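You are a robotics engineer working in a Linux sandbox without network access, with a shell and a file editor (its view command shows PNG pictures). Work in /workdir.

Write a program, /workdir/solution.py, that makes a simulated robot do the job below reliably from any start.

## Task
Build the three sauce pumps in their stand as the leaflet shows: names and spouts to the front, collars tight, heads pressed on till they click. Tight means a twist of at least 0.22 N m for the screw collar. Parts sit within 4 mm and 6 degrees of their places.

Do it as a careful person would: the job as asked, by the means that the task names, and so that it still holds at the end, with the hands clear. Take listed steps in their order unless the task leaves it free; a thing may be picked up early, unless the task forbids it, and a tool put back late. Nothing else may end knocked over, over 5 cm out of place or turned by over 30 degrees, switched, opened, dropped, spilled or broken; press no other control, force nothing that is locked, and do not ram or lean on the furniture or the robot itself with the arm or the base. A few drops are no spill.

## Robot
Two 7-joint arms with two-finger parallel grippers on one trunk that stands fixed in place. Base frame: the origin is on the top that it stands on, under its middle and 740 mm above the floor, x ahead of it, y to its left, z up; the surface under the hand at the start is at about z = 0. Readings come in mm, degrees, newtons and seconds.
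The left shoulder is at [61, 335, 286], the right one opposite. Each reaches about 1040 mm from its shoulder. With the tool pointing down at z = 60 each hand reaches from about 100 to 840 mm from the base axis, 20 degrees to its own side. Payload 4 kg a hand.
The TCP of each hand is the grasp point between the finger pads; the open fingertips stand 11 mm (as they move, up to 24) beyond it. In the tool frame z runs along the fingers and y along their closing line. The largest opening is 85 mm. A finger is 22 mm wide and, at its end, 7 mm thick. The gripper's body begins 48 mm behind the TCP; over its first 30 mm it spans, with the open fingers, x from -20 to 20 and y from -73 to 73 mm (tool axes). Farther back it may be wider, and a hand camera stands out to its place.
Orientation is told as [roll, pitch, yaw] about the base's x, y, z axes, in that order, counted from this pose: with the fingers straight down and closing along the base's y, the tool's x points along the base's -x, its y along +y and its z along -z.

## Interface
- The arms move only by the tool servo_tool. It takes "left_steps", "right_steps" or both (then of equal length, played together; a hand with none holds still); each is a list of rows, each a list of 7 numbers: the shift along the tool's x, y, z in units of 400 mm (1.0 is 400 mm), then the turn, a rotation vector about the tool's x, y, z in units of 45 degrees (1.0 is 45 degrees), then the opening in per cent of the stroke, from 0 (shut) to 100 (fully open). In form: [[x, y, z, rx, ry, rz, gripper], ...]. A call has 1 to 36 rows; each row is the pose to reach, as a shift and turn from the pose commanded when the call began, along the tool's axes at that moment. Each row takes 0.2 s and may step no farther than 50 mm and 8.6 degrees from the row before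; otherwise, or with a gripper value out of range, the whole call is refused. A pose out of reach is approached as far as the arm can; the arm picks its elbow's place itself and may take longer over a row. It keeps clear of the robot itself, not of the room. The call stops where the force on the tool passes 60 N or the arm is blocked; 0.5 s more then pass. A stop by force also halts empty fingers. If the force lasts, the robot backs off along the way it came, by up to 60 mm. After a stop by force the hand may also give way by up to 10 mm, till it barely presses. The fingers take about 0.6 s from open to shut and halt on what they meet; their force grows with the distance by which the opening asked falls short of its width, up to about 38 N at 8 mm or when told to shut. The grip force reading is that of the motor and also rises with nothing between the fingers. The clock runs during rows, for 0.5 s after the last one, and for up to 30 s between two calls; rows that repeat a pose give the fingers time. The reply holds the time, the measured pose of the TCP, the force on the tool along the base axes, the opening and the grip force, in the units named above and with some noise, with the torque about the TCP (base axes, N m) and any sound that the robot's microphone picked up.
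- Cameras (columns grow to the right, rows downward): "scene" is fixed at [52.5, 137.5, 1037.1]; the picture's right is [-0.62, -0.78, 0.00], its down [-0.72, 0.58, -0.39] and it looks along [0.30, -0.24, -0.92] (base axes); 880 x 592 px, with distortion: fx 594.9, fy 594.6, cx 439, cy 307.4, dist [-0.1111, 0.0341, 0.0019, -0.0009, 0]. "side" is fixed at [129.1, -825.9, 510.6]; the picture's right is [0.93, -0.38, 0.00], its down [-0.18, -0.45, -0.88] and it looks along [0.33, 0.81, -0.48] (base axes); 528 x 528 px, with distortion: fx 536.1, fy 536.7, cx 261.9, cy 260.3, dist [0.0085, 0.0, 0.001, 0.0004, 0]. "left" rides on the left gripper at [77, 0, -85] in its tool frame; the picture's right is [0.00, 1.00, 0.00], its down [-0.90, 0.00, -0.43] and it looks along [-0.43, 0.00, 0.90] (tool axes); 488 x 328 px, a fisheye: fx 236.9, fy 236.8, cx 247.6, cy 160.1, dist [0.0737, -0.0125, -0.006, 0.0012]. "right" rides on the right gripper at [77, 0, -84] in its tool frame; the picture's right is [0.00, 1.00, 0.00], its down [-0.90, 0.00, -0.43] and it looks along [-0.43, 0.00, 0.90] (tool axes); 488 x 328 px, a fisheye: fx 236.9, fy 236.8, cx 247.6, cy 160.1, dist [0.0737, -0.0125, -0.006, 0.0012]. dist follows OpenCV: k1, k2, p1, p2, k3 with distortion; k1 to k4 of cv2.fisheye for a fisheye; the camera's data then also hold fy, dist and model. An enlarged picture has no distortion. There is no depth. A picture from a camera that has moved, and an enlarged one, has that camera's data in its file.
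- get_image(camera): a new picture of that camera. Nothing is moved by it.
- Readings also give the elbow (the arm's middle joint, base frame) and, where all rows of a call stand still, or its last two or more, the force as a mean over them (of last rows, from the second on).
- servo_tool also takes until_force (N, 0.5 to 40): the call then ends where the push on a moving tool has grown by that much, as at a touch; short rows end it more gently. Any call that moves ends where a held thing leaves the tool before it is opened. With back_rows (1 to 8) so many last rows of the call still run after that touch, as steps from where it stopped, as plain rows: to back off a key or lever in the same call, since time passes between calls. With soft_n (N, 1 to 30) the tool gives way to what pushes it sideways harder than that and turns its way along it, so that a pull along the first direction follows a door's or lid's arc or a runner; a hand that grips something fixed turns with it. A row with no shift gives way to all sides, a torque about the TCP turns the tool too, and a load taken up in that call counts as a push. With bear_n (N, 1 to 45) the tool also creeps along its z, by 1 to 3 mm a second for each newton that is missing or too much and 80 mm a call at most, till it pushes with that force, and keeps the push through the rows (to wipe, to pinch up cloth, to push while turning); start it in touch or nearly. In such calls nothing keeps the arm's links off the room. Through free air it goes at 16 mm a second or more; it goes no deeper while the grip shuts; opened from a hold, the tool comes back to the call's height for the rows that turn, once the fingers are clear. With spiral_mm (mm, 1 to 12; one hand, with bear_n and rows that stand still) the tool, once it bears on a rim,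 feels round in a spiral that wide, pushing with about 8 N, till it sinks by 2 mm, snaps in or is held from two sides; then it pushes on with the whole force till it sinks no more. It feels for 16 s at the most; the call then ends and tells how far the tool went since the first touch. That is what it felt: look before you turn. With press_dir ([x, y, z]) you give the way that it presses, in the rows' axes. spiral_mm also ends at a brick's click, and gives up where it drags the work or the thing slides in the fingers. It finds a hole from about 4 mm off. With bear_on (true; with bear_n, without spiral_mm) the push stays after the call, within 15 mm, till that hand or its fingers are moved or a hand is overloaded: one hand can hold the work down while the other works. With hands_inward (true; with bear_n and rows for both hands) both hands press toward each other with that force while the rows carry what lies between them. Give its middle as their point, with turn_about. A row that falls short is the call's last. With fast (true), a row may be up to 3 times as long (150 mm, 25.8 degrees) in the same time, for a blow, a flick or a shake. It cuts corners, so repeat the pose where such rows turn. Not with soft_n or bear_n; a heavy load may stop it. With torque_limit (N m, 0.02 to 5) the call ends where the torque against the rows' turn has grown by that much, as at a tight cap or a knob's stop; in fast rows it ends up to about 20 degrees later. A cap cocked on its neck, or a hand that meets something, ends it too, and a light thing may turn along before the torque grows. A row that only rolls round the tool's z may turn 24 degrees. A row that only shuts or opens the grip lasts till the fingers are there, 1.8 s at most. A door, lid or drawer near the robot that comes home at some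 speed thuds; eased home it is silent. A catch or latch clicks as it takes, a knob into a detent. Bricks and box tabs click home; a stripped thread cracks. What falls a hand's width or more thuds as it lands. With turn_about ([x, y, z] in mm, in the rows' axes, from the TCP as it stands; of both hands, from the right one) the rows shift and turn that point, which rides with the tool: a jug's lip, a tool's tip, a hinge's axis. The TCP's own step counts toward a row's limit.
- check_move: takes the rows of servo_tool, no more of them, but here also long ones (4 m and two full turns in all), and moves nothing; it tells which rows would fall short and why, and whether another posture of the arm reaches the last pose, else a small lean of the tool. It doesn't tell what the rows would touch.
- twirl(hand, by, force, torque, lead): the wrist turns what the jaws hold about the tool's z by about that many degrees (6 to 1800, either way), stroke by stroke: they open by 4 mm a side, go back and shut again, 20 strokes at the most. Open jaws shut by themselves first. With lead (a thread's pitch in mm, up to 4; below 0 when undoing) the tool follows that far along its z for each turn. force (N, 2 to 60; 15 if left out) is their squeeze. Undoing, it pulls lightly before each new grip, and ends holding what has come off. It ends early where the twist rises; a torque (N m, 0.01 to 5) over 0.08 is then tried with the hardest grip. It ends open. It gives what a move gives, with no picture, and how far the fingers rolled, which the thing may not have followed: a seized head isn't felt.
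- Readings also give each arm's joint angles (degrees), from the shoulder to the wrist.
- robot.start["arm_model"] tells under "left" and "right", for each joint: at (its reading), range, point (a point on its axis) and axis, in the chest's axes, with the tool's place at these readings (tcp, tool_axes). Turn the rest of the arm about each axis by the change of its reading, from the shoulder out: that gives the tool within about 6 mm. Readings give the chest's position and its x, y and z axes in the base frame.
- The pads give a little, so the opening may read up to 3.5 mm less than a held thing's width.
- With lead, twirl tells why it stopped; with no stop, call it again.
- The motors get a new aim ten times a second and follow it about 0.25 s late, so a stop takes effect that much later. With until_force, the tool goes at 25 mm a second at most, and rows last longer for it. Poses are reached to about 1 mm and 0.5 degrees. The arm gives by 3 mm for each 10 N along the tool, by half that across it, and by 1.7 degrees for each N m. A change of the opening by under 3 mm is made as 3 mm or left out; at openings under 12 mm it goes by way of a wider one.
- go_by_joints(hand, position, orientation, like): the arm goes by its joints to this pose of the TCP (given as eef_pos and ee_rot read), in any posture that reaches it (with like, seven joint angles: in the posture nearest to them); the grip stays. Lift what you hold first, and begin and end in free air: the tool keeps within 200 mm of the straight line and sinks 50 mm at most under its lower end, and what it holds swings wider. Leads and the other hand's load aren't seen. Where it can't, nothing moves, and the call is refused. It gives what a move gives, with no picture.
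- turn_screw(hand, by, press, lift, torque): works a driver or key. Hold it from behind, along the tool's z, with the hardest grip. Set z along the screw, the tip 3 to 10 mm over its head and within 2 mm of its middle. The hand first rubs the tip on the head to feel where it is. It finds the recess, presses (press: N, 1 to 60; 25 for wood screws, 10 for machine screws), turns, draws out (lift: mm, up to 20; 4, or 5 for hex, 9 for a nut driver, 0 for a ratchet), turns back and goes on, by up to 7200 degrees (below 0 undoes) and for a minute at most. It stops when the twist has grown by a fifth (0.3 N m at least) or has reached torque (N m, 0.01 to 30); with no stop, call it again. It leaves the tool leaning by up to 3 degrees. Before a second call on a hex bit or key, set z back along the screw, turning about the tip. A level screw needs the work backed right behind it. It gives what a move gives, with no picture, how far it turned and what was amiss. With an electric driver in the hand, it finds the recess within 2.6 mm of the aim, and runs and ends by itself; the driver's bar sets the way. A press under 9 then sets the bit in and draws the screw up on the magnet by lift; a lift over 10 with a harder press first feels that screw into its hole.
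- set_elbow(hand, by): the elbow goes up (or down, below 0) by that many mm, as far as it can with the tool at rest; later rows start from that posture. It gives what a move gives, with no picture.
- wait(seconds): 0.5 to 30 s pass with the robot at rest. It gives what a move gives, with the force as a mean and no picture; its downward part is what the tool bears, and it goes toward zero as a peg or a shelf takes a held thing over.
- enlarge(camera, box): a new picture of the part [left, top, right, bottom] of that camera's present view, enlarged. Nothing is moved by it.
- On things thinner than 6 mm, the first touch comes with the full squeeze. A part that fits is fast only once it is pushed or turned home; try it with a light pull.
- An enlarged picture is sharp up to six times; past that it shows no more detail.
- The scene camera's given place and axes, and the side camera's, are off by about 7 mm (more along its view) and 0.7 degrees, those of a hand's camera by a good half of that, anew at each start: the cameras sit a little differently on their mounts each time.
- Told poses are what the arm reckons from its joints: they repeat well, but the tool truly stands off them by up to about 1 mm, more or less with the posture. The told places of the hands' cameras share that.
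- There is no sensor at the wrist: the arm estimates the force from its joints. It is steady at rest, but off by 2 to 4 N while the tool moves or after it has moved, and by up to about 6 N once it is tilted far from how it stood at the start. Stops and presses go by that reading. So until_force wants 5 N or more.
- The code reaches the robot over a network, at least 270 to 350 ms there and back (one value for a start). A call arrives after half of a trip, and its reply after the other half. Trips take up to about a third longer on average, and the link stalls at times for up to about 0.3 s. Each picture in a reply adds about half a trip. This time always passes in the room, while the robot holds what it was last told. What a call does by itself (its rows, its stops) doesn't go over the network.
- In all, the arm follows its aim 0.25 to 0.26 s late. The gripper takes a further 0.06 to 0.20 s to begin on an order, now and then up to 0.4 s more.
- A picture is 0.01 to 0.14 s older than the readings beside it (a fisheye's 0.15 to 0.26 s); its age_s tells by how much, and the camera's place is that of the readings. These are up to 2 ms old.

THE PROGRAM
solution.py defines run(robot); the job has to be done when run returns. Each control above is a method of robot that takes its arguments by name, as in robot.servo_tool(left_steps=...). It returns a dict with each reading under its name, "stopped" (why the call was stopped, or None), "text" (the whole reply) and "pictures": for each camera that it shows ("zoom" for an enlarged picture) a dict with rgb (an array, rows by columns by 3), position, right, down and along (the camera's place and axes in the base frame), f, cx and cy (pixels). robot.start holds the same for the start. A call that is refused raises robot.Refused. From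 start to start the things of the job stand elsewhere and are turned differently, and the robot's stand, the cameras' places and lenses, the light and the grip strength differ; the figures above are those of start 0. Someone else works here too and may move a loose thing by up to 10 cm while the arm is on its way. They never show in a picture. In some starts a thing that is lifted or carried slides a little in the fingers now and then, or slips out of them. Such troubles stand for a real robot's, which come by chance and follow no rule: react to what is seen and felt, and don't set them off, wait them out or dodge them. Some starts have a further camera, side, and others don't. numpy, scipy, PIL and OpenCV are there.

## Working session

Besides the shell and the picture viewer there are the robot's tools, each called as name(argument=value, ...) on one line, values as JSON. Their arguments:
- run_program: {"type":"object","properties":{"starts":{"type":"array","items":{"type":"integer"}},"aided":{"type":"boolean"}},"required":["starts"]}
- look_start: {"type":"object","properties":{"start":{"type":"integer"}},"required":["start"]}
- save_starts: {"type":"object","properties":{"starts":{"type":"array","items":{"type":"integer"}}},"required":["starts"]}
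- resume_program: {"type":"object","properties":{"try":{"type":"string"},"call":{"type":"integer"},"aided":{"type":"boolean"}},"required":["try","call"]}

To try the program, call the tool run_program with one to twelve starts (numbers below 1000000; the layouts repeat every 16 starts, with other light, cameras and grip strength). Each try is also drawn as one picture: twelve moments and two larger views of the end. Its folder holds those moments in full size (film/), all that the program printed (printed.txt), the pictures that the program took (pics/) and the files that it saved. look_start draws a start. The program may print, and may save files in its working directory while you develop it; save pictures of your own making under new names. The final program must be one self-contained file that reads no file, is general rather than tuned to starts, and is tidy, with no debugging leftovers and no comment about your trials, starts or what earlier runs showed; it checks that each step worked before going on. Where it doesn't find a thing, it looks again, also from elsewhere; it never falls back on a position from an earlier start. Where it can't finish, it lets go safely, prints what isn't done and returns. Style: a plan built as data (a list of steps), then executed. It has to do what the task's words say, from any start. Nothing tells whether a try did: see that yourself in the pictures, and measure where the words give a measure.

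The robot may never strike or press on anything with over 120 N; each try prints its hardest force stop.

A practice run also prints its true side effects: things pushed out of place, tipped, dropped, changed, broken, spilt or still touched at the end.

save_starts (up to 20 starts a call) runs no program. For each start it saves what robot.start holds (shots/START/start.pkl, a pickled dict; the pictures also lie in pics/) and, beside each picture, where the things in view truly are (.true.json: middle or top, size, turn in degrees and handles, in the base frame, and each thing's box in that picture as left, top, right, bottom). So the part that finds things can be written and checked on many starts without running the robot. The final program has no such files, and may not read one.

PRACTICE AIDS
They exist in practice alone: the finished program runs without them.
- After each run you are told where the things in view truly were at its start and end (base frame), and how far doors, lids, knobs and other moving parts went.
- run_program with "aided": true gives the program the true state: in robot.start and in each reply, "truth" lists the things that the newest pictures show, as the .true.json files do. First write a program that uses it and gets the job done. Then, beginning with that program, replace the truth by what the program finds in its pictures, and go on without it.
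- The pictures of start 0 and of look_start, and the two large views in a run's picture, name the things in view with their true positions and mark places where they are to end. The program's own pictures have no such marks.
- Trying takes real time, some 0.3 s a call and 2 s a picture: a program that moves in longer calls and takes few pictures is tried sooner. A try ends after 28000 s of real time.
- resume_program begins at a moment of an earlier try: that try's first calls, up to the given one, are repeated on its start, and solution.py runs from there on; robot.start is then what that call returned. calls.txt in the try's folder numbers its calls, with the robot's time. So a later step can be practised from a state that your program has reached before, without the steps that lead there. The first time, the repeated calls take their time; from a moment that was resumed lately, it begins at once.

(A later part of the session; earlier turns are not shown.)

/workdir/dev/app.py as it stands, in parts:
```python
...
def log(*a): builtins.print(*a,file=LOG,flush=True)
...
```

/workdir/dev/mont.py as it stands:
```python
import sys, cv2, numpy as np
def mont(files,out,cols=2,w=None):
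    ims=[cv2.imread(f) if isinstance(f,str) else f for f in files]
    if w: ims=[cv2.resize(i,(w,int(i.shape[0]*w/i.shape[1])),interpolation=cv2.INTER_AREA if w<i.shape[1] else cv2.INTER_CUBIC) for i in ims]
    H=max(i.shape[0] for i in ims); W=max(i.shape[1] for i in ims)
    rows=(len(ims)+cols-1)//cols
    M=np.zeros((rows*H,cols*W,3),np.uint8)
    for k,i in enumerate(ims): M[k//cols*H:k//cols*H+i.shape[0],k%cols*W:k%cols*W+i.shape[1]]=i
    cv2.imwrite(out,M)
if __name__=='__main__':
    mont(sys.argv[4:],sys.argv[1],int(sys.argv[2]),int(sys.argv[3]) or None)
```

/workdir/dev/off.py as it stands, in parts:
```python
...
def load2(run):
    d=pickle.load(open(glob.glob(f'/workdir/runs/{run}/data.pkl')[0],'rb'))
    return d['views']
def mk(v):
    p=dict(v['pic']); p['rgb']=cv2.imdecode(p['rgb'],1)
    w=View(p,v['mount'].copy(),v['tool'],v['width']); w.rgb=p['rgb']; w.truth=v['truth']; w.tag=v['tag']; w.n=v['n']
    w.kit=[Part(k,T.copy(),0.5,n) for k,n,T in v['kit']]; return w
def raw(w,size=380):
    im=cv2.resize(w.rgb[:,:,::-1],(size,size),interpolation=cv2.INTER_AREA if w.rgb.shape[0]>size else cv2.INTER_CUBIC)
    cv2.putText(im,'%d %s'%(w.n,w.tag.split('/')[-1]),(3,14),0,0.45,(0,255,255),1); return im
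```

```bash
cd /workdir; sed -n 416,472p runs/021_start91/log.txt | cut -c1-200; cat dev/v.py | head -40
```

```text
  way right cost 70 lean 57 turn 135
   #293 r pick/peek servo 24  t 803 [ 500.9 -221.3   79.6] [ -4.5  20.1 123.1] F [ 0.2 -0.6  0.4] w 28.8 q [ 45  36  26 114   9  26 -89] 
   #294 picture 109 f 744
  refit pick 1 True barrel [ 585.7 -340.4    2.9] yaw 21.5 lean 77.5 sc 0.71 | true-est [-0.1 -0.4  0.4] dyaw 121 tilt 78 z [-21.0, 47.0]
   #295 r pick servo 3  t 808 [ 533.1 -268.5   85.1] [ -4.2  20.5 123.2] F [ 0.8 -2.4 -0.5] w 28.8 q [ 36  36  25 111  10  26 -82] 
   #296 picture 110 f 804
  refit pick 2 True barrel [ 585.5 -340.3    2.9] yaw 21.5 lean 77.5 sc 0.67 | true-est [ 0.  -0.4  0.4] dyaw 121 tilt 78 z [-21.0, 47.0]
   #297 r pick/align servo 5 {'until_force': 8} t 816 [ 533.3 -268.2   65. ] [ -4.2  20.6 123.2] F [ 0.8 -1.3  0.4] w 28.8 q [ 36  39  25 112   9  23 -82] 
   #298 r pick/align servo 1 {'until_force': 8} t 817 [ 532.1 -268.7   61.6] [ -4.2  20.6 123.2] F [ 0.7 -1.8  0.1] w 28.8 q [ 36  39  25 112   9  22 -82] 
   #299 r pick/align servo 1 {'until_force': 8} t 818 [ 532.9 -268.9   60.4] [ -4.3  20.1 123.1] F [ 0.4 -0.9  0.1] w 28.8 q [ 35  39  24 112   9  22 -82] 
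   #300 r pick/lower servo 7 {'until_force': 7} t 820 [ 533.  -268.8   40. ] [ -4.2  20.6 123.2] F [ 1.1 -1.  -0.6] w 28.8 q [ 36  42  24 112   9  19 -83] 
  -> 0.08734347653913233
   #301 r pick servo 1  t 822 [ 533.3 -268.7   40.3] [ -4.2  20.6 123.2] F [ 1.3 -0.9 -0.3] w 20.0 q [ 36  42  24 113   9  19 -83] 
   #302 r set_in/peek servo 25  t 828 [ 472.4 -152.9  196. ] [ 34.8 -37.9 -94.2] F [ 1.9 -0.6 -2.5] w 20.0 q [ 56  33   3 108  54  64   8] 
   #303 r set_in/peek servo 7  t 830 [ 457.3 -124.5  250.8] [  0.4 -56.9 -43.4] F [ 0.4  0.3 -1. ] w 20.0 q [ 59  31  -3 105  58  77  43] 
   #304 picture 111 f 723
  refit set_in 1 False mustard [ 446.9 -113.6    8. ] yaw -177.9 lean 0.0 sc 0.73 | true-est [0.1 0.6 0. ] dyaw -0 tilt 0 z [8.0, 86.0]
  setback the crock is not where it was
!! mustard barrel: the crock is not where it was
   #305 r put_down servo 15  t 835 [275.4 -23.2 124.5] [ -0.2 -56.9 -75. ] F [ 0.9  0.7 -0.9] w 20.0 q [73 57 -4 77 27 99 19] 
   #306 picture 112 f 531
  inhand False barrel [279.6 -39.9  29.9] yaw 149.8 lean 0.1 sc 0.67 | true-est [ 0.3 -0.1  0.1] dyaw -163 tilt 1 z [30.0, 120.0]
   #307 r put_down/align servo 3 {'until_force': 8} t 839 [275.8 -23.3 109.4] [ -0.2 -56.9 -74.9] F [ 1.8  0.7 -0.5] w 20.0 q [73 59 -4 77 27 97 18] 
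   #308 r put_down/align servo 1 {'until_force': 8} t 840 [275.8 -23.2 106.9] [ -0.1 -57.4 -74.5] F [ 1.9  0.8 -1.5] w 20.0 q [73 59 -4 77 27 97 18] 
   #309 r put_down/lower servo 5 {'until_force': 7} t 842 [275.8 -23.1  95. ] [  0.9 -57.  -75.9] F [0.9 0.9 3.5] w 20.0 q [73 60 -4 77 27 96 17] 
  -> 0.39111201004025986
   #310 r put_down servo 1  t 843 [275.9 -23.2  95. ] [  0.7 -56.8 -75.8] F [ 0.9  0.7 -1. ] w 28.8 q [73 60 -4 78 27 96 17] 
   #311 r put_down servo 2  t 845 [275.7 -23.6 137.7] [  0.8 -56.7 -75.8] F [ 1.   0.6 -0.3] w 28.8 q [ 73  56  -4  78  27 100  19] 
   #312 r overview servo 21  t 850 [390.5 -25.5 137.6] [  6.6   9.  127.3] F [-0.8 -0.1 -1. ] w 85.3 q [ 68  37  32  93 -12  62 -87] 
   #313 r overview servo 7  t 852 [417.8 -25.3 230. ] [-0.2  0.  90.2] F [-0.8 -0.9 -0.1] w 85.3 q [  67   29   41   89  -20   69 -112] 
   #314 r overview set_e  {'by': 300} t 854 [417.8 -26.  230. ] [-0.1  0.1 90.3] F [-0.4 -1.8 -0.3] w 85.3 q [  63   28   34   89  -16   68 -115] 
   #315 picture 113 f 321
   #316 picture 114 f 331
   #317 r overview servo 11  t 858 [417.8 -25.9 229.8] [  0.2   0.1 170.6] F [ 0.5 -1.6 -1.6] w 85.3 q [ 50  26  14  88  -6  67 -44] 
   #318 picture 115 f 321
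   #319 picture 116 f 331
   #320 r overview servo 18  t 864 [417.7 -25.8 229.8] [ -0.1   0.3 -50. ] F [ 0.  -1.5 -1. ] w 85.3 q [ 28  27 -18  88   8  67  82] 
   #321 picture 117 f 321
   #322 picture 118 f 331
  way right cost 10 lean 0 turn 15
   #323 r pick/peek servo 21  t 873 [221.4 -24.8 156.7] [ -0.1  -0.2 165.2] F [ 0.6 -1.6 -0.6] w 37.7 q [ 74  17  15 118  -6  45 -70] 
   #324 picture 119 f 1279
  refit pick 1 False barrel [280. -40.   0.] yaw 150.0 lean 0.0 sc 0.67 | true-est [-53.  40. -32.] dyaw 166 tilt 78 z [-21.0, 47.0]
  setback it is not where it was
!! mustard barrel: it is not where it was
   #325 r overview/park servo 23  t 882 [ 355.3 -626.7  322.1] [-0.5  0.  45. ] F [ 1.6 -1.8  0. ] w 37.7 q [ -4  20  59  88 -18  81 -71] 
   #326 r overview/park set_e  {'by': 300} t 884 [ 356.1 -627.   322.2] [-0.4  0.  45.1] F [ 0.1 -1.9  0.4] w 37.7 q [-32  15  18  87  -5  79 -85] 
   #327 l seek/overview servo 21  t 890 [280.3 -40.9 231.1] [-0.2  0.2 -9.3] F [-1.2 -0.7 -0.4] w 85.3 q [ 28  28 -45  94  20  67 111] 
   #328 l seek/overview set_e  {'by': 300} t 892 [280.5 -40.5 231. ] [-0.2  0.2 -9.3] F [-1.1  0.1  1.4] w 85.3 q [ 48  22 -15  95   6  64 124] 
   #329 picture 120 f 321
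   #330 picture 121 f 331
   #331 l seek/overview servo 12  t 897 [280.8 -40.6 230.2] [ 0.1 -0.1 70.7] F [-1.6 -0.4 -0.3] w 85.3 q [60 21  2 95 -1 64 51] 
   #332 picture 122 f 321
   #333 picture 123 f 331
   #334 l seek/overview servo 18  t 903 [279.6 -39.6 229.7] [   0.3    0.  -149.3] F [-0.6  0.7 -0.6] w 85.3 q [ 82  22  32  97 -13  64 -77] 
   #335 picture 124 f 321
   #336 picture 125 f 331
import sys
from off import *
vs=load2(sys.argv[1]); idx=[int(a) for a in sys.argv[2].split(',')]
size=int(sys.argv[4]) if len(sys.argv)>4 else 300
mont([raw(mk(vs[i]),size) for i in idx],'/workdir/dev/o.png',int(sys.argv[3]) if len(sys.argv)>3 else 4,size)
```

```bash
cd /workdir; cat dev/src/b_model.py; cat dev/src/c_see.py
```

```text
# ---------------------------------------------------------------------------- part models

@dataclass(frozen=True)
class Solid:
    """An upright box with rounded corners, or a cylinder; a hollow one is only a rim at z1."""
    half_x: float
    half_y: float
    z0: float
    z1: float
    corner: float = 0.0
    fillet: float = 0.0
    place: tuple = ()
    hollow: bool = False
    drawn: bool = True

    @lru_cache(None)
    def pose(self):
        return frame(*self.place)

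    @lru_cache(None)
    def outline(self, step):
        """Points round the cross-section and their outward normals."""
        core = np.array([self.half_x - self.corner, self.half_y - self.corner, 0])
        points, normals = [], []
        for quarter in range(4):
            axes = frame(yaw=90 * quarter)[:3, :3]
            out, along = np.abs(axes.T @ core)[:2]
            count, arc = round(2 * along / step), round(1.57 * self.corner / min(step, 1.5))
            for s in (np.arange(count) + 0.5) / max(count, 1):
                points.append(axes @ [out + self.corner, along * (2 * s - 1), 0])
                normals.append(axes[:, 0])
            for s in (np.arange(arc) + 0.5) / max(arc, 1) * np.pi / 2:
                normals.append(axes @ [np.cos(s), np.sin(s), 0])
                points.append(axes @ [out, along, 0] + self.corner * normals[-1])
        return np.array(points), np.array(normals)

    def edges(self, eye, step):
        """Points and tangents of the edges that face an eye, both in the part's frame."""
        eye = moved(inv(self.pose()), eye)
        outline, normals = self.outline(step)
        up = np.sign(self.z1 - self.z0)
        points, tangents = [], []
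        for z, sign in ((self.z1, up),) if self.hollow else ((self.z1, up), (self.z0, -up)):
            core = outline - self.fillet * normals + [0, 0, z - sign * self.fillet]
            side, cap = ((eye - core) * normals).sum(1), (eye[2] - core[:, 2]) * sign
            seen = cap > 0 if self.hollow else (side * cap < 0) | ((cap > 0) & (self.fillet < 1.3))
            side, cap = np.where(side * cap < 0, np.abs([side, cap]), 1.0)
            bulge = unit(cap[:, None] * normals + side[:, None] * [0, 0, sign])
            points.append((core + self.fillet * bulge)[seen])
            tangents.append(np.cross([0, 0, 1], normals[seen]))
        heights = np.arange(self.z0 + self.fillet + 1, self.z1 - self.fillet - 1, step)
        for signs in () if self.hollow else itertools.product((1, -1), (1, -1), (0,)):
            core = np.multiply(signs, [self.half_x - self.corner, self.half_y - self.corner, 0])
            across = unit(np.cross([0, 0, 1], eye - core))
            if across[0] * across[1] * signs[0] * signs[1] > 0:
                points.append(core + self.corner * np.abs(across) * signs + np.outer(heights, [0, 0, 1]))
                tangents.append(np.tile([0.0, 0, 1], (len(heights), 1)))
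        return moved(self.pose(), np.vstack(points)), np.vstack(tangents) @ self.pose()[:3, :3].T

    def hides(self, points, eye):
        """Which points, in the part's frame, have this solid between them and the eye."""
        local = inv(self.pose())
        start = moved(local, points) - [0, 0, (self.z0 + self.z1) / 2]
        ray = (eye - points) @ local[:3, :3].T + 1e-9
        shrink = 0.3 + 0.4 * self.fillet
        half = np.array([self.half_x, self.half_y, (self.z1 - self.z0) / 2]) - shrink
        radius = np.hypot(self.half_x - self.corner, self.half_y - self.corner) + self.corner - shrink
        one, two = (-half - start) / ray, (half - start) / ray
        length = (ray[:, :2] ** 2).sum(1)
        middle = -(start[:, :2] * ray[:, :2]).sum(1) / length
        chord = np.sqrt(np.maximum(middle ** 2 - ((start[:, :2] ** 2).sum(1) - radius ** 2) / length, 0))
        enter = np.maximum(np.minimum(one, two).max(1), middle - chord)
        leave = np.minimum(np.maximum(one, two).min(1), middle + chord)
        return np.maximum(enter, 0) < np.minimum(leave, 1)

    @lru_cache(None)
    def cloud(self, step):
        """Points all over the surface, in the part's frame."""
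        spread = lambda low, high: np.linspace(low, high, int((high - low) / step) + 2)
        xs, ys = spread(-self.half_x, self.half_x), spread(-self.half_y, self.half_y)
        grid = np.stack(np.meshgrid(xs, ys, spread(self.z0, self.z1), indexing="ij"), -1)
        shell = np.ones(grid.shape[:3], bool)
        shell[1:-1, 1:-1, 1:-1] = False
        points = grid[shell]
        core = np.array([self.half_x, self.half_y]) - self.corner
        inner = np.clip(points[:, :2], -core, core)
        outer = points[:, :2] - inner
        points[:, :2] = inner + unit(outer) * np.minimum(norm(outer, axis=1), self.corner)[:, None]
        return moved(self.pose(), points)


def rod(radius, z0, z1, **options):
    return Solid(radius, radius, z0, z1, radius, **options)


def rim(radius, z, **options):
    return rod(radius, z - 1, z, hollow=True, **options)


def sheet(low, high, half_width, **options):
    """A rectangle on the leaflet, measured up its slope."""
    x, _, z = moved(frame(z=6, pitch=60.5), np.array([-(low + high) / 2, 0, 0]))
    return Solid((high - low) / 2, half_width, -2, 0, place=(x, 0, z, 0, 60.5), **options)


def gripper(width):
    """The hand, in the tool frame, with its fingers this far apart."""
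    tip = fingertip(width)
    solids = [Solid(36, 44, -150, -72, 25), Solid(14, 14, -100, -70, place=(77, 0)),
              Solid(25, 16, -125, -92, place=(55, 0)), rod(48, -320, -150),
              Solid(25, 30, -190, -145, place=(65, 0)), Solid(20, 40, -80, -48)]
    for sign in (1, -1):
        span = lambda half_x, y0, y1, z0, z1: Solid(half_x, (y1 - y0) / 2, z0, z1,
                                                    place=(0, sign * (y0 + y1) / 2))
        knuckle = 64 + width / 9
        solids += [span(11, width / 2, width / 2 + 7, tip - 8, tip),
                   span(11, width / 2, width / 2 + 14, tip - 38, tip - 8),
                   span(20, width / 2 + 2, width / 2 + 14, tip - 58, tip - 38),
                   span(14, width / 2 + 14, width / 2 + 31, tip - 58, tip - 42),
                   span(20, 10, max(40, width / 2 + 14), -85, tip - 58),
                   span(14, 10, (width / 2 + 31 + knuckle) / 2, tip - 70, tip - 58),
                   span(14, 10, knuckle, -85, tip - 70)]
    return tuple(solids)


def fingertip(width):
    """How far the fingertips stand beyond the TCP."""
    return np.sqrt(57.5 ** 2 - (width / 2 - 5.5) ** 2) - 33


PITCH, COLUMN = 88.0, 100.7
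POCKET_X, POCKET_FLOOR = -26.3, 8.0
RECESS_X, RECESS_FLOOR = 39.3, 6.0

SHAPES = {
    "stand": (Solid(39.5, 135, 0, 26, place=(-26.5, 0)), Solid(26.5, 135, 0, 13, place=(39.5, 0)),
              Solid(20.5, 126.5, RECESS_FLOOR, 13, place=(RECESS_X, 0), hollow=True),
              *(Solid(29.3, 29.3, POCKET_FLOOR, 26, place=(POCKET_X, y), hollow=True)
                for y in (-PITCH, 0, PITCH))),
    "crock": (Solid(28, 28, 0, 62, 4, 4), rod(18.75, 60, 78, fillet=0.5), rim(16, 78)),
    "barrel": (rod(4, 0, 33), rod(11, 38, 59), rod(14.75, 63, 68, drawn=False), rod(18.2, 68, 70.2),
               rod(10.1, 70.2, 88.7), rim(9.2, 90), rim(7.5, 90), rim(6.45, 88.7)),
    "collar": (rod(23.6, 0, 15.5), rim(22.1, 17), rim(11.25, 17), rod(20.3, 14, 0, hollow=True)),
    "plunger": (rod(6, 0, 42.1), rod(4, 42.1, 49), rim(3, 50)),
    "head": (rod(13, 0, 17), rim(11.5, 19.2), rod(3.75, 13, 52.9, place=(0, 0, 14.05, 0, 90.6)),
             rod(3.75, 0, 9.7, place=(52.9, 0, 12.5, 0, 140))),
    "pan": (Solid(18, 124, 0, 17, 4, 1.5), Solid(19, 125, 16.5, 18, 4), Solid(17, 123, 2, 18, 2, hollow=True)),
    "plunger rack": (Solid(16, 95, 0, 18),),
    "barrel rack": (Solid(23, 95, 0, 74), *(rim(16, 74, place=(0, y)) for y in (-66, 0, 66))),
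    "leaflet": (sheet(0, 300, 210), sheet(8, 270, 201.5, hollow=True), sheet(94, 182, 201.5, hollow=True),
                sheet(94, 270, COLUMN, hollow=True)),
}
SHAPES["full rack"] = SHAPES["plunger rack"] + tuple(
    rod(radius, z0, z1, place=(0, y)) for y in (-66, 0, 66) for radius, z0, z1 in ((6, 18, 47), (4, 47, 55)))
SYMMETRY = {"stand": 360, "crock": 90, "barrel": 0, "collar": 0, "plunger": 0, "head": 360, "pan": 180,
            "plunger rack": 180, "full rack": 180, "barrel rack": 180}
ROUND = [kind for kind, period in SYMMETRY.items() if not period]


@dataclass(eq=False)
class Part:
    """A thing on the table. Its frame has z up its axis and x toward its front.

    Its score is 0 while it is lost; misses are the poses at which it was looked for in vain.
    """
    kind: str
    pose: np.ndarray
    score: float = 0.0
    name: str = ""
    tone: tuple = (0.0, -0.25, 0.35)
    misses: tuple = ()

    @property
    def solids(self):
        return SHAPES[self.kind]

    def cloud(self, step):
        return moved(self.pose, cloud_of(self.solids, step))

    def share_in(self, other):
        """The share of this part's surface that lies within another part."""
        if other.kind == self.kind and norm((other.pose - self.pose)[:3, 3]) < 8:
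            return 1.0
        points = moved(inv(other.pose), self.cloud(6))
        return np.any([solid.hides(points, points + 0.01) for solid in other.solids if not solid.hollow],
                      axis=0).mean()


@lru_cache(64)
def cloud_of(solids, step):
    return np.vstack([solid.cloud(step) for solid in solids if not solid.hollow])


# -------------------------------------------------------------------------------- seeing

FLAT, UPRIGHT, FREE = (0, 1, 5), (0, 1, 2, 5), (0, 1, 2, 3, 4, 5)


class View:
    """An undistorted picture, with the hand that took it. mount corrects the told camera pose.

    Its tones are the logarithms of brightness, redness and blueness, packed as whole numbers.
    """

    STEPS = np.float32(4096)

    def __init__(self, picture, mount, tool, width):
        self.told, self.mount = np.eye(4), mount
        self.told[:3] = np.array([picture[key] for key in ("right", "down", "along", "position")]).T
        self.f, self.centre = picture["f"], np.array([picture["cx"], picture["cy"]])
        self.tool, self.width = tool, width
        self.hand = [moved(tool, solid.cloud(100)) for solid in gripper(round(width))[5:]]
        self.mask, self.masked_for = None, 0
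        self.size = np.array(picture["rgb"].shape[1::-1])
        light = np.log(np.sqrt(cv2.GaussianBlur(np.float32(picture["rgb"]) ** 2, (0, 0), 0.8)) + 30)
        tones = light @ np.float32([[0.33, 2, 0], [0.34, -2, -2], [0.33, 0, 2]])
        slopes = [cv2.Sobel(tones, -1, dx, 1 - dx, scale=1 / 8) for dx in (1, 0)]
        self.noise = float(np.median(norm(np.dstack(slopes), axis=2))) + 0.002
        self.packed = np.int16(tones * self.STEPS)

    @property
    def pose(self):
        return self.told @ self.mount

    def project(self, points):
        local = moved(inv(self.pose), points)
        return local[..., :2] / np.maximum(local[..., 2:], 1) * self.f + self.centre

    def sample(self, image, pixels):
        pixels = np.float32(pixels).reshape(len(pixels), -1, 2)
        return cv2.remap(image, pixels, None, cv2.INTER_LINEAR, borderMode=cv2.BORDER_REPLICATE)

    def tones(self, pixels):
        return self.sample(self.packed, pixels) / self.STEPS

    def shows(self, points, parts=()):
        """Which points lie in the picture and behind neither the hand nor one of the parts."""
        pixels = self.project(points)
        seen = ((pixels > 3) & (pixels < self.size - 4)).all(1)
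        eye = self.pose[:3, 3]
        if seen.any():
            x, y, z = moved(inv(self.tool), points[seen]).T
            between_pads = (np.abs(y) < self.width / 2 + 0.5) & (x > -0.9 * z - 45)
            seen[seen] = between_pads | (self.sample(self.clear(), pixels[seen])[:, 0] > 0)
        for part in parts:
            local = inv(part.pose)
            for solid in part.solids:
                if seen.any() and not solid.hollow:
                    seen[seen] = ~solid.hides(moved(local, points[seen]), moved(local, eye))
        return seen

    def clear(self):
        """A mask of the picture without the hand."""
        if np.abs(self.mount - self.masked_for).max() > 0.5:
            self.mask, self.masked_for = np.ones(self.size[::-1], np.uint8), self.mount.copy()
            for corners in self.hand:
                hull = cv2.convexHull(np.int32(self.project(corners)))
                cv2.fillConvexPoly(self.mask, hull, 0)
                cv2.polylines(self.mask, [hull], True, 0, int(self.f / 50) + 1)
        return self.mask

    def edges(self, part, parts, step):
        """The part's visible edge points, their picture normals, and pixels per mm of shift."""
        eye = moved(inv(part.pose), self.pose[:3, 3])
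        found = [solid.edges(eye, step) for solid in part.solids if solid.drawn]
        points = moved(part.pose, np.vstack([points for points, _ in found]))
        tangents = np.vstack([tangents for _, tangents in found]) @ part.pose[:3, :3].T
        seen = self.shows(points, {part, *parts})
        points, tangents = points[seen], tangents[seen]
        pixels = self.project(points)
        normals = unit(self.project(points + 0.1 * tangents) - pixels)[:, ::-1] * [1, -1]
        gains = ((self.project(points[:, None] + 0.1 * np.eye(3)) - pixels[:, None])
                 * normals[:, None]).sum(2) * 10
        return points, pixels, normals, gains

    def match(self, pixels, normals, reach):
        """For each edge point, the offset to the best picture edge within reach, and its merit."""
        steps = np.linspace(-1, 1, 25)
        line = pixels[:, None] + (steps[:, None] * (normals * reach[:, None])[:, None])
        forth, aside = 0.8 * normals[:, None], 0.8 * normals[:, None, ::-1] * [1, -1]
        a, b, c, d = (self.tones(line + i * forth + j * aside) for i in (1, -1) for j in (1, -1))
        across, along = norm(a + b - c - d, axis=2) / 3.2, norm(a - b + c - d, axis=2) / 3.2
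        merit = across ** 2 / (across ** 2 + 6 * along ** 2 + (2 * self.noise) ** 2)
        linear = across * np.exp(0.6 * (a + b + c + d)[..., 0])
        before, here, after = linear[:, :-2], linear[:, 1:-1], linear[:, 2:]
        peaks = (here > before) & (here >= after)
        best = np.argmax(peaks * (merit * across ** 0.3 * np.exp(-1.5 * steps ** 2))[:, 1:-1], axis=1)
        pick = np.arange(len(best)), best
        fraction = 0.5 * (before - after)[pick] / np.minimum((before - 2 * here + after)[pick], -1e-9)
        return ((steps[best + 1] + np.clip(fraction, -0.5, 0.5) / 12) * reach,
                (peaks * merit[:, 1:-1])[pick])


def fit(parts, views, others=(), reaches=(4, 2.5, 1.5, 1, 1), freedom=FLAT, axes=None, mount=None):
    """Moves parts (and a camera's mount, if given) till their edges lie on the pictures' edges.

    The parts move in the given degrees of freedom of `axes`, or else of a level frame at
    their middle. Each part's score is the share of its visible edges that the pictures show.
    """
    count = 6 * len(parts) + 6
    for reach in reaches:
        free = [6 * i + j for i in range(len(parts)) for j in freedom]
        if mount is not None:
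            free += range(count - 6, count if reach < 5 else count - 3)
        normal, pull = np.eye(count) * 0.3, np.zeros(count)
        pivots = [frame(*part.cloud(100).mean(0)) if axes is None else axes for part in parts]
        for i, (part, pivot) in enumerate(zip(parts, pivots)):
            met = total = 0.0
            for view in views:
                points, pixels, normals, gains = view.edges(part, [*parts, *others], step_for(part))
                if len(points) < 8:
                    continue
                scale = norm(gains, axis=1)
                span = np.maximum(reach * scale, 2.5)
                offsets, merit = view.match(pixels, normals, span)
                rows = np.zeros((len(points), count))
                rows[:, 6 * i:6 * i + 6] = leverage(pivot, points, gains)
                if view.mount is mount:
                    rows[:, -6:] = -leverage(view.pose, points, gains)
                weights = merit / (1 + (offsets / (0.35 * span)) ** 2) / (1 + (0.3 * scale) ** 2)
                normal += (rows.T * weights) @ rows
                pull += (rows.T * weights) @ offsets
                met += (scale * merit * np.exp(-(offsets / (1.2 + 0.5 * scale)) ** 2)).sum()
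                total += scale.sum()
            part.score = met / (total + 10)
        change = np.zeros(count)
        change[free] = np.linalg.solve(normal[np.ix_(free, free)], pull[free])
        for i, (part, pivot) in enumerate(zip(parts, pivots)):
            pose = pivot @ twist(change[6 * i:6 * i + 6]) @ inv(pivot) @ part.pose
            part.pose = pose @ frame(yaw=-yaw_of(inv(part.pose) @ pose)) if part.kind in ROUND else pose
        if mount is not None:
            mount[:] = mount @ twist(change[-6:])


def leverage(pivot, points, gains):
    """Pixels that edge points move for each mm and degree of motion in a pivot's axes."""
    turns = np.radians(np.cross(points - pivot[:3, 3], gains))
    return np.hstack([gains @ pivot[:3, :3], turns @ pivot[:3, :3]])


def step_for(part):
    return float(np.clip(round(max(solid.half_y for solid in part.solids) / 14), 1, 6))


def best_fit(part, views, others, starts, allowed=bool, **options):
    """A copy of the part, fitted from the best of several starting poses."""
    copies = [replace(part, pose=start) for start in starts]
    for copy in copies:
        fit([copy], views, [other for other in others if other is not part], **options)
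    return max(copies, key=lambda copy: copy.score * allowed(copy))


def near(pose, spread):
    return [frame(x, y) @ pose for x, y in spread * np.array([[0, 0], [1, 0], [-1, 0], [0, 1], [0, -1]])]


def all_near(pose, spread, step=1.2):
    return [frame(x, y) @ pose for x, y in itertools.product(np.arange(-spread, spread + 0.1, step), repeat=2)]


def calibrate(mount, parts, views):
    """Finds how a camera truly sits on its hand, from views of the same parts all round."""
    results = []
    for shift in np.vstack([np.zeros(3), np.diag([5, 5, 8]), np.diag([-5, -5, -8])]):
        mount[:], copies = frame(*shift), [replace(part) for part in parts]
        fit(copies, views, reaches=(16, 12, 12, 8, 8, 6, 4, 3, 2, 1.5, 1, 1), mount=mount)
        results.append((sum(copy.score for copy in copies), mount.copy(), copies))
    _, mount[:], copies = max(results, key=lambda result: result[0])
    for part, copy in zip(parts, copies):
        part.pose = copy.pose if copy.score > 0.4 else part.pose
```

```bash
cd /workdir/dev; python v.py 021_start91 111,112,119 3 400; cat off.py offjob.py
```

```text
import sys,pickle,time,glob,os
sys.path.insert(0,'/workdir/dev')
from mont import mont
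for _f in sorted(glob.glob('/workdir/dev/src/*.py')):
    exec(compile(open(_f).read(),_f,'exec'))
np.set_printoptions(precision=2,suppress=True,linewidth=170)
def draw(view,parts,others=(),up=2,match=None):
    im=cv2.resize(view.rgb[:,:,::-1],None,fx=up,fy=up,interpolation=cv2.INTER_CUBIC)
    m=cv2.resize(view.clear(),None,fx=up,fy=up,interpolation=cv2.INTER_NEAREST)
    im[cv2.Canny(m*255,50,100)>0]=(255,0,0)
    for p in parts:
        pts,px,n,g=view.edges(p,[*parts,*others],step_for(p))
        for u in px: cv2.circle(im,tuple(np.int32(((u+0.5)*up-0.5)*16)),12,(0,255,0),-1,cv2.LINE_AA,4)
    return im
KN={'pump stand':'stand','pump barrel':'barrel','pump plunger':'plunger','screw collar':'collar','pump head':'head','drip pan':'pan'}
def from_truth(t):
    k=KN.get(t['name'],'crock' if 'crock' in t['name'] else None)
    if k is None: return None
    T=frame(t['centre'][0],t['centre'][1],t['foot_top_z'][0],t['yaw']-90)
    if k=='head': T=T@frame(-24)
    p=Part(k,T); p.name=t['name']; p.tilt=t['tilt']; return p
def truth_parts(tr): return [p for p in map(from_truth,tr) if p]
def load(path,tags=None):
    d=pickle.load(open(path,'rb'))
    mounts={'left':np.eye(4),'right':np.eye(4)}
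    vs=[]
    for v in d['views']:
        if v['side'] not in mounts or 'dist' in v['pic'] and v['pic']['dist'] is not None: continue
        if tags and v['tag'] not in tags: continue
        w=View(v['pic'],mounts[v['side']],v['tool'],v['width']); w.rgb=v['pic']['rgb']; w.side=v['side']; w.tag=v['tag']; w.truth=v.get('truth'); vs.append(w)
    return vs,mounts,truth_parts(d['truth'])
def pp(p): return '%s xyz %s yaw %.1f lean %.1f score %.2f'%(p.kind,p.pose[:3,3],yaw_of(p.pose),lean_of(p.pose),p.score)
def pinhole(p,f=200,size=(900,640)):
    K=np.array([[p['f'],0,p['cx']],[0,p['fy'],p['cy']],[0,0,1]]); K2=np.array([[f,0,size[0]/2],[0,f,size[1]/2],[0,0,1.]])
    if p['model']=='fisheye': m=cv2.fisheye.initUndistortRectifyMap(K,np.array(p['dist']),np.eye(3),K2,size,cv2.CV_32FC1)
    else: m=cv2.initUndistortRectifyMap(K,np.array(p['dist']),np.eye(3),K2,size,cv2.CV_32FC1)
    q={k:v for k,v in p.items() if k not in('dist','model')}
    q.update(rgb=cv2.remap(p['rgb'],m[0],m[1],cv2.INTER_CUBIC),f=f,cx=size[0]/2,cy=size[1]/2); return q
def load2(run):
    d=pickle.load(open(glob.glob(f'/workdir/runs/{run}/data.pkl')[0],'rb'))
    return d['views']
def mk(v):
    p=dict(v['pic']); p['rgb']=cv2.imdecode(p['rgb'],1)
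    w=View(p,v['mount'].copy(),v['tool'],v['width']); w.rgb=p['rgb']; w.truth=v['truth']; w.tag=v['tag']; w.n=v['n']
    w.kit=[Part(k,T.copy(),0.5,n) for k,n,T in v['kit']]; return w
def raw(w,size=380):
    im=cv2.resize(w.rgb[:,:,::-1],(size,size),interpolation=cv2.INTER_AREA if w.rgb.shape[0]>size else cv2.INTER_CUBIC)
    cv2.putText(im,'%d %s'%(w.n,w.tag.split('/')[-1]),(3,14),0,0.45,(0,255,255),1); return im
from off import *
class A: pass
def offjob(kit,work=None):
    job=Job.__new__(Job); job.kit=kit; job.worktop=np.vstack([p.cloud(100) for p in work or kit]); job.tried=[]; job.arms=[]; job.parts={}
    for s in ('left','right'):
        a=A(); a.side=s; a.load=None; a.pose=around(s,PARKING[s],420,320); job.arms.append(a)
    def carry(part,way):
        t0,t1=part.pose@way.grasp,way.goal@way.grasp
        print('   carry',way.arm.side,'w',way.width,'cost %.0f'%way.cost,'tool lean %.0f -> %.0f'%(180-lean_of(t0),180-lean_of(t1)),'to',way.goal[:3,3].round(),'lean %.0f'%lean_of(way.goal))
        part.pose=way.goal
        if abs(t1[2,1])>0.5:
            loc=frame(*way.goal[:2,3],yaw=yaw_of(way.goal))
            part.pose=loc if lean_of(way.goal)<50 else loc@RESTS['head'][1 if way.goal[2,1]>0 else 2]
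    job.carry=carry
    return job
```

View /workdir/dev/o.png

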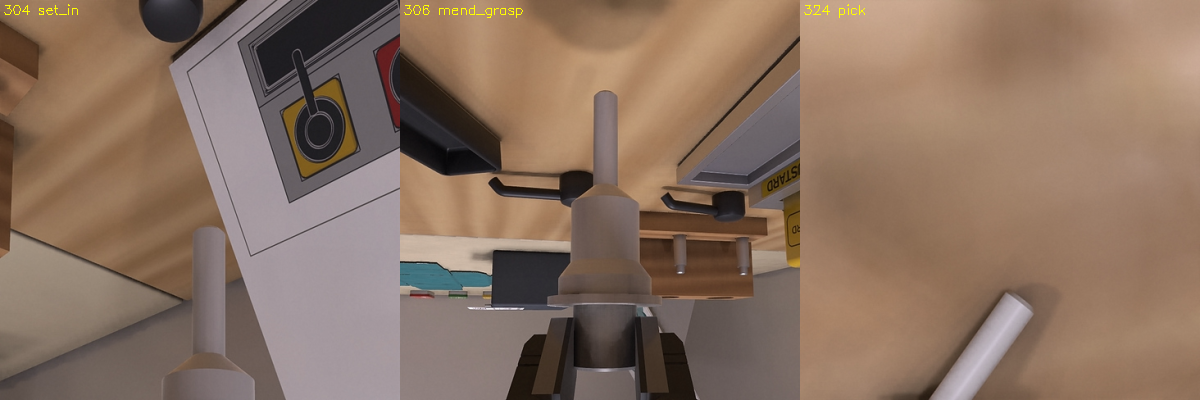

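```bash
cd /workdir; for s in 65 73; do echo == $s; awk '/STEP mustard plunger/,/STEP steak head/' runs/021_start$s/log.txt | grep -E "!!|  seek|  way|refit|pick |lower|->" | cut -c1-190 | head -60; done; awk '/STEP mustard plunger/,/STEP steak head/' runs/021_start91/log.txt | grep picture | head -12;  awk '/STEP mustard plunger/,/STEP steak head/' runs/021_start64/log.txt | grep picture | head -12
```

```text
== 65
  way right cost 15 lean 0 turn 180
  refit pick 1 True plunger [ 491.2 -693.9    5. ] yaw 90.6 lean 0.0 sc 0.84 | true-est [-0.2 -0.1  0. ] dyaw 89 tilt 0 z [5.0, 55.0]
   #559 r pick servo 4  t 1479 [ 491.  -693.3   99.4] [  0.    0.  -89.4] F [ 0.   0.8 -0.2] w 30.4 q [-56  49 -30  77  26  60 113] 
  refit pick 2 True plunger [ 491.2 -694.     5. ] yaw 90.6 lean 0.0 sc 0.75 | true-est [-0.2  0.   0. ] dyaw 89 tilt 0 z [5.0, 55.0]
   #564 r pick/lower servo 7 {'until_force': 7} t 1488 [ 491.2 -694.5   54.4] [  0.    0.1 -89.4] F [ 1.2  0.4 -1. ] w 30.4 q [-55  53 -28  78  27  55 112] 
  -> 0.40217395413979773
   #565 r pick servo 1  t 1489 [ 491.3 -694.5   54.5] [  0.    0.1 -89.4] F [ 1.   0.2 -0.7] w 12.2 q [-55  53 -28  78  27  55 112] 
!! mustard plunger: TEST DROP from [ 423.4 -518.2   84.6]
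  seek plunger [ 489.9 -553.     6. ] yaw 174.2 lean 90.0 sc 0.37 | true-est [ 6.  -4.3 -0. ] dyaw 1 tilt 90 z [-2.0, 14.0]
  refit pick 1 True plunger [ 488.  -556.5    6. ] yaw 174.2 lean 90.0 sc 0.57 | true-est [ 7.9 -0.8 -0. ] dyaw 1 tilt 90 z [-2.0, 14.0]
   #580 r handy_way/pick servo 3  t 1550 [ 476.8 -556.3   73. ] [  0.4  -0.1 175. ] F [ 0.4 -0.6 -1.6] w 30.8 q [-25  38   5  99  -4  42  27] 
  refit pick 2 True plunger [ 488.1 -556.5    6. ] yaw 174.2 lean 90.0 sc 0.56 | true-est [ 7.8 -0.9 -0. ] dyaw 1 tilt 90 z [-2.0, 14.0]
   #587 r pick/lower servo 6 {'until_force': 7} t 1561 [ 478.  -555.8   27.5] [ -0.1   0.1 174.5] F [ 0.5 -2.   0.6] w 30.8 q [-26  43   4 101  -5  36  27] 
  -> 0.8021739541397999
   #588 r handy_way/pick servo 1  t 1562 [ 478.  -555.8   27.3] [  0.    0.1 175. ] F [ 0.6 -1.5  1.1] w 12.2 q [-26  43   4 101  -5  36  28] 
   #595 r put_down/lower servo 4 {'until_force': 7} t 1576 [459.6 -89.4  27.2] [   0.     0.1 -149.8] F [ 0.3 -0.1  1.1] w 12.2 q [ 28  43  -4 102   4  35  -4] stopped in row 4 (right hand):
  -> -0.10000000000000142
  way left cost 36 lean 57 turn 0
  refit pick 1 True plunger [469.1 -84.1   6. ] yaw -150.0 lean 90.0 sc 0.47 | true-est [ 6.5  3.6 -0. ] dyaw -0 tilt 90 z [-2.0, 14.0]
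   #603 l pick servo 3  t 1600 [ 424.9 -109.9   73.1] [   0.1   32.9 -149.7] F [-0.6  0.9  0.5] w 30.4 q [  71   52    6   79   33   57 -118] 
  refit pick 2 True plunger [469.2 -84.1   6. ] yaw -150.0 lean 90.0 sc 0.51 | true-est [ 6.4  3.7 -0. ] dyaw 0 tilt 90 z [-2.0, 14.0]
   #607 l pick/lower servo 8 {'until_force': 7} t 1609 [ 425.6 -109.6   28.5] [   0.    33.  -149.7] F [0.1 0.3 1.9] w 30.4 q [  71   57    7   80   34   53 -120] 
  -> -0.23663506847507776
   #608 l pick servo 1  t 1610 [ 425.3 -110.8   30.9] [   0.2   33.1 -149.7] F [-0.8  0.4  5.5] w 0.0 q [  71   57    7   80   34   53 -120] 
   #609 l pick servo 1  t 1612 [ 425.3 -110.8   30.8] [   0.    33.  -149.7] F [0.4 1.  0.7] w 30.0 q [  71   57    7   80   34   54 -120] 
   #610 l pick servo 2  t 1613 [ 424.9 -109.6   78. ] [   0.    32.9 -149.8] F [-1.6  0.2  0.7] w 30.0 q [  71   52    7   79   33   58 -117] 
!! mustard plunger: the fingers did not close on it
  way left cost 33 lean 57 turn 180
  refit pick 1 False plunger [469.2 -84.1   6. ] yaw -150.0 lean 90.0 sc 0.51 | true-est [16.4 -4.3 -0. ] dyaw 1 tilt 90 z [-1.0, 13.0]
!! mustard plunger: it is not where it was
  seek plunger [ 444.9 -116.8    6. ] yaw 31.9 lean 90.0 sc 0.38 | true-est [-2.2  2.6 -0. ] dyaw 179 tilt 90 z [-1.0, 13.0]
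  way left cost 66 lean 57 turn 0
  refit pick 1 True plunger [ 444.2 -112.9    6. ] yaw 31.9 lean 90.0 sc 0.58 | true-est [-1.7 -0.8 -0. ] dyaw 179 tilt 90 z [-1.0, 13.0]
   #631 l pick servo 4  t 1700 [487.8 -87.2  74. ] [-0.2 33.3 30.5] F [-2.   0.2 -0.2] w 30.0 q [ 23  66 -18  51 -13  80 120] 
  refit pick 2 True plunger [ 443.9 -112.9    6. ] yaw 31.9 lean 90.0 sc 0.65 | true-est [-1.4 -0.9 -0. ] dyaw 179 tilt 90 z [-1.0, 13.0]
   #636 l pick/lower servo 7 {'until_force': 7} t 1711 [486.7 -87.4  29.2] [ 0.2 32.9 30.7] F [-2.2  1.6  0.8] w 30.0 q [ 24  69 -18  52 -13  76 122] 
  -> 0.46336493152492153
   #637 l pick servo 1  t 1712 [487.2 -87.2  29.7] [-0.1 32.7 30.5] F [-1.6  0.6  0.8] w 0.0 q [ 24  69 -18  52 -12  76 122] 
   #638 l pick servo 1  t 1714 [487.1 -87.1  29.5] [-0.1 32.7 30.5] F [-1.9  0.4  0.5] w 30.0 q [ 24  69 -18  52 -13  76 122] 
   #639 l pick servo 2  t 1715 [487.1 -86.7  79.8] [-0.1 32.7 30.5] F [-2.   1.4 -0.6] w 30.0 q [ 23  65 -19  52 -13  80 120] 
!! mustard plunger: the fingers did not close on it
  way left cost 62 lean 57 turn 180
  refit pick 1 False plunger [ 443.9 -112.9    6. ] yaw 31.9 lean 90.0 sc 0.65 | true-est [ -2.4 -17.9  -0. ] dyaw 1 tilt 90 z [-2.0, 15.0]
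!! mustard plunger: it is not where it was
  seek plunger [ 480.8 -110.7    6. ] yaw -148.1 lean 90.0 sc 0.40 | true-est [ 3.1  6.4 -0. ] dyaw -179 tilt 90 z [-2.0, 15.0]
  way left cost 40 lean 57 turn 180
  refit pick 1 True plunger [ 477.5 -108.9    6. ] yaw -148.1 lean 90.0 sc 0.44 | true-est [ 6.6  4.5 -0. ] dyaw -179 tilt 90 z [-2.0, 15.0]
   #660 l pick servo 3  t 1800 [ 435.2 -135.4   74.3] [  0.2 -33.2  32.8] F [ 0.   0.1 -0.3] w 30.0 q [67 56  0 70 36 66 61] 
  refit pick 2 True plunger [ 478.4 -108.5    6. ] yaw -148.1 lean 90.0 sc 0.49 | true-est [ 5.6  4.  -0. ] dyaw -179 tilt 90 z [-2.0, 15.0]
   #664 l pick/lower servo 8 {'until_force': 7} t 1809 [ 436.  -136.2   29. ] [ -0.4 -33.1  33.2] F [-1.   0.7  0.4] w 30.0 q [68 60  1 70 37 61 58] 
  -> 0.2633649315249258
   #665 l pick servo 1  t 1810 [ 435.4 -137.    30.7] [ -0.5 -33.1  33.3] F [-1.3  1.   4.6] w 0.0 q [68 60  1 70 37 61 58] 
   #666 l pick servo 1  t 1812 [ 436.  -136.3   28.6] [ -0.2 -33.   33.1] F [-0.2  0.9  0.2] w 30.0 q [68 60  1 70 37 61 58] 
   #667 l pick servo 2  t 1813 [ 435.  -135.    78.9] [ -0.2 -32.9  33.1] F [ 0.   1.2 -1.1] w 30.0 q [67 56  0 70 36 65 61] 
!! mustard plunger: the fingers did not close on it
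  way left cost 53 lean 57 turn 0
  refit pick 1 False plunger [ 478.4 -108.5    6. ] yaw -148.1 lean 90.0 sc 0.49 | true-est [14.6  0.  -0. ] dyaw 5 tilt 90 z [-3.0, 14.0]
!! mustard plunger: it is not where it was
  seek plunger [ 455.6 -140.3    6. ] yaw 37.7 lean 90.0 sc 0.37 | true-est [-3.2  2.9 -0. ] dyaw 179 tilt 90 z [-3.0, 14.0]
  way left cost 67 lean 57 turn 180
== 73
  way right cost 10 lean 0 turn 0
  refit pick 1 True plunger [ 322.  -701.7    5. ] yaw 87.9 lean 0.0 sc 0.87 | true-est [0.  0.7 0. ] dyaw 90 tilt 0 z [5.0, 55.0]
   #491 r pick servo 3  t 1271 [ 323.2 -701.5   99.3] [-0.4  0.  88. ] F [-2.2 -0.8 -1.3] w 30.4 q [-54  34   1 102  -2  44 -36] 
  refit pick 2 True plunger [ 321.8 -701.6    5. ] yaw 87.9 lean 0.0 sc 0.79 | true-est [0.2 0.6 0. ] dyaw 90 tilt 0 z [5.0, 55.0]
   #498 r pick/lower servo 6 {'until_force': 7} t 1284 [ 321.7 -702.1   54.1] [ 0.3  0.3 88. ] F [-0.4  0.  -0.2] w 30.4 q [-53  39   2 104  -1  37 -36] 
  -> 0.10217395413980057
   #499 r pick servo 1  t 1285 [ 321.6 -701.9   53.9] [ 0.   0.3 88. ] F [ 0.4 -0.8  1.3] w 12.0 q [-54  39   2 104  -2  37 -36] 
!! mustard plunger: TEST DROP from [ 362.3 -638.8   47.7]
  seek plunger [ 360.2 -750.5    6. ] yaw -153.9 lean 90.0 sc 0.40 | true-est [ 2.1 -2.  -0. ] dyaw -179 tilt 90 z [0.0, 12.0]
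!! mustard plunger: no hand can take it as it lies
  seek plunger [ 378.9 -641.2    6. ] yaw 177.1 lean 90.0 sc 0.39 | true-est [ -14.  -124.7   -0. ] dyaw -150 tilt 90 z [0.0, 12.0]
  way right cost 80 lean 57 turn 180
  refit pick 1 False plunger [ 378.9 -641.2    6. ] yaw 177.1 lean 90.0 sc 0.39 | true-est [ -14.  -124.7   -0. ] dyaw -150 tilt 90 z [0.0, 12.0]
!! mustard plunger: it is not where it was
  seek plunger [ 360.6 -750.4    6. ] yaw -153.9 lean 90.0 sc 0.40 | true-est [ 1.7 -2.2 -0. ] dyaw -179 tilt 90 z [0.0, 12.0]
!! mustard plunger: no hand can take it as it lies
  seek plunger [ 450.9 -705.7    5. ] yaw -0.0 lean 0.0 sc 0.37 | true-est [-110.9  -58.3  -24. ] dyaw 27 tilt 90 z [0.0, 12.0]
  way right cost 12 lean 0 turn 150
  refit pick 1 True plunger [ 456.2 -707.4    5. ] yaw 0.0 lean 0.0 sc 0.50 | true-est [-116.2  -56.6  -24. ] dyaw 27 tilt 90 z [0.0, 12.0]
   #547 r pick servo 3  t 1500 [ 455.8 -707.9   99.4] [ -0.1  -0.1 150. ] F [-1.  -0.2 -1.7] w 30.4 q [-46  44  -4  81   4  55  11] 
  refit pick 2 False plunger [ 456.2 -707.4    5. ] yaw 0.0 lean 0.0 sc 0.50 | true-est [-116.2  -56.6  -24. ] dyaw 27 tilt 90 z [0.0, 12.0]
!! mustard plunger: it is not where it was
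!! mustard plunger: it is nowhere to be seen
  seek plunger [ 488.6 -643.9    6. ] yaw -174.2 lean 90.0 sc 0.36 | true-est [-123.8 -116.9   -0. ] dyaw -159 tilt 90 z [0.0, 12.0]
  way right cost 77 lean 57 turn 0
  refit pick 1 False plunger [ 488.6 -643.9    6. ] yaw -174.2 lean 90.0 sc 0.36 | true-est [-123.8 -116.9   -0. ] dyaw -159 tilt 90 z [0.0, 12.0]
!! mustard plunger: it is not where it was
  seek plunger [ 359.9 -750.5    6. ] yaw -153.9 lean 90.0 sc 0.36 | true-est [ 2.6 -2.5 -0. ] dyaw -179 tilt 90 z [0.0, 12.0]
!! mustard plunger: no hand can take it as it lies
!! FAILED mustard plunger
   #601 picture 180 f 1284
   #603 picture 181 f 1416
   #613 picture 182 f 321
   #614 picture 183 f 331
   #616 picture 184 f 321
   #617 picture 185 f 331
   #619 picture 186 f 321
   #620 picture 187 f 331
   #626 picture 188 f 321
   #627 picture 189 f 331
   #629 picture 190 f 321
   #630 picture 191 f 331
   #491 picture 136 f 1286
   #493 picture 137 f 1416
   #504 picture 138 f 321
   #505 picture 139 f 331
   #507 picture 140 f 321
   #508 picture 141 f 331
   #510 picture 142 f 321
   #511 picture 143 f 331
   #516 picture 144 f 321
   #517 picture 145 f 331
   #520 picture 146 f 321
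   #521 picture 147 f 331
```

```bash
cd /workdir/dev; awk '/STEP mustard plunger/,/STEP steak head/' ../runs/021_start65/log.txt | grep -B1 "refit pick" | grep picture | awk '{print $3}' | tr '\n' ' '; python - <<'E'
from off import *
import re,subprocess
idx=[int(x) for x in subprocess.getoutput("awk '/STEP mustard plunger/,/STEP steak head/' ../runs/021_start65/log.txt | grep -B1 'refit pick' | grep picture | awk '{print $3}'").split()]
vs=load2('021_start65')
ims=[]
for i in idx[:12]:
    w=mk(vs[i]); ims.append(raw(w,320))
mont(ims,'/workdir/dev/o.png',4,320)
E
```

```text
172 173 180 181 183 184 185 192 193 194 201 202 203 210 211 
```

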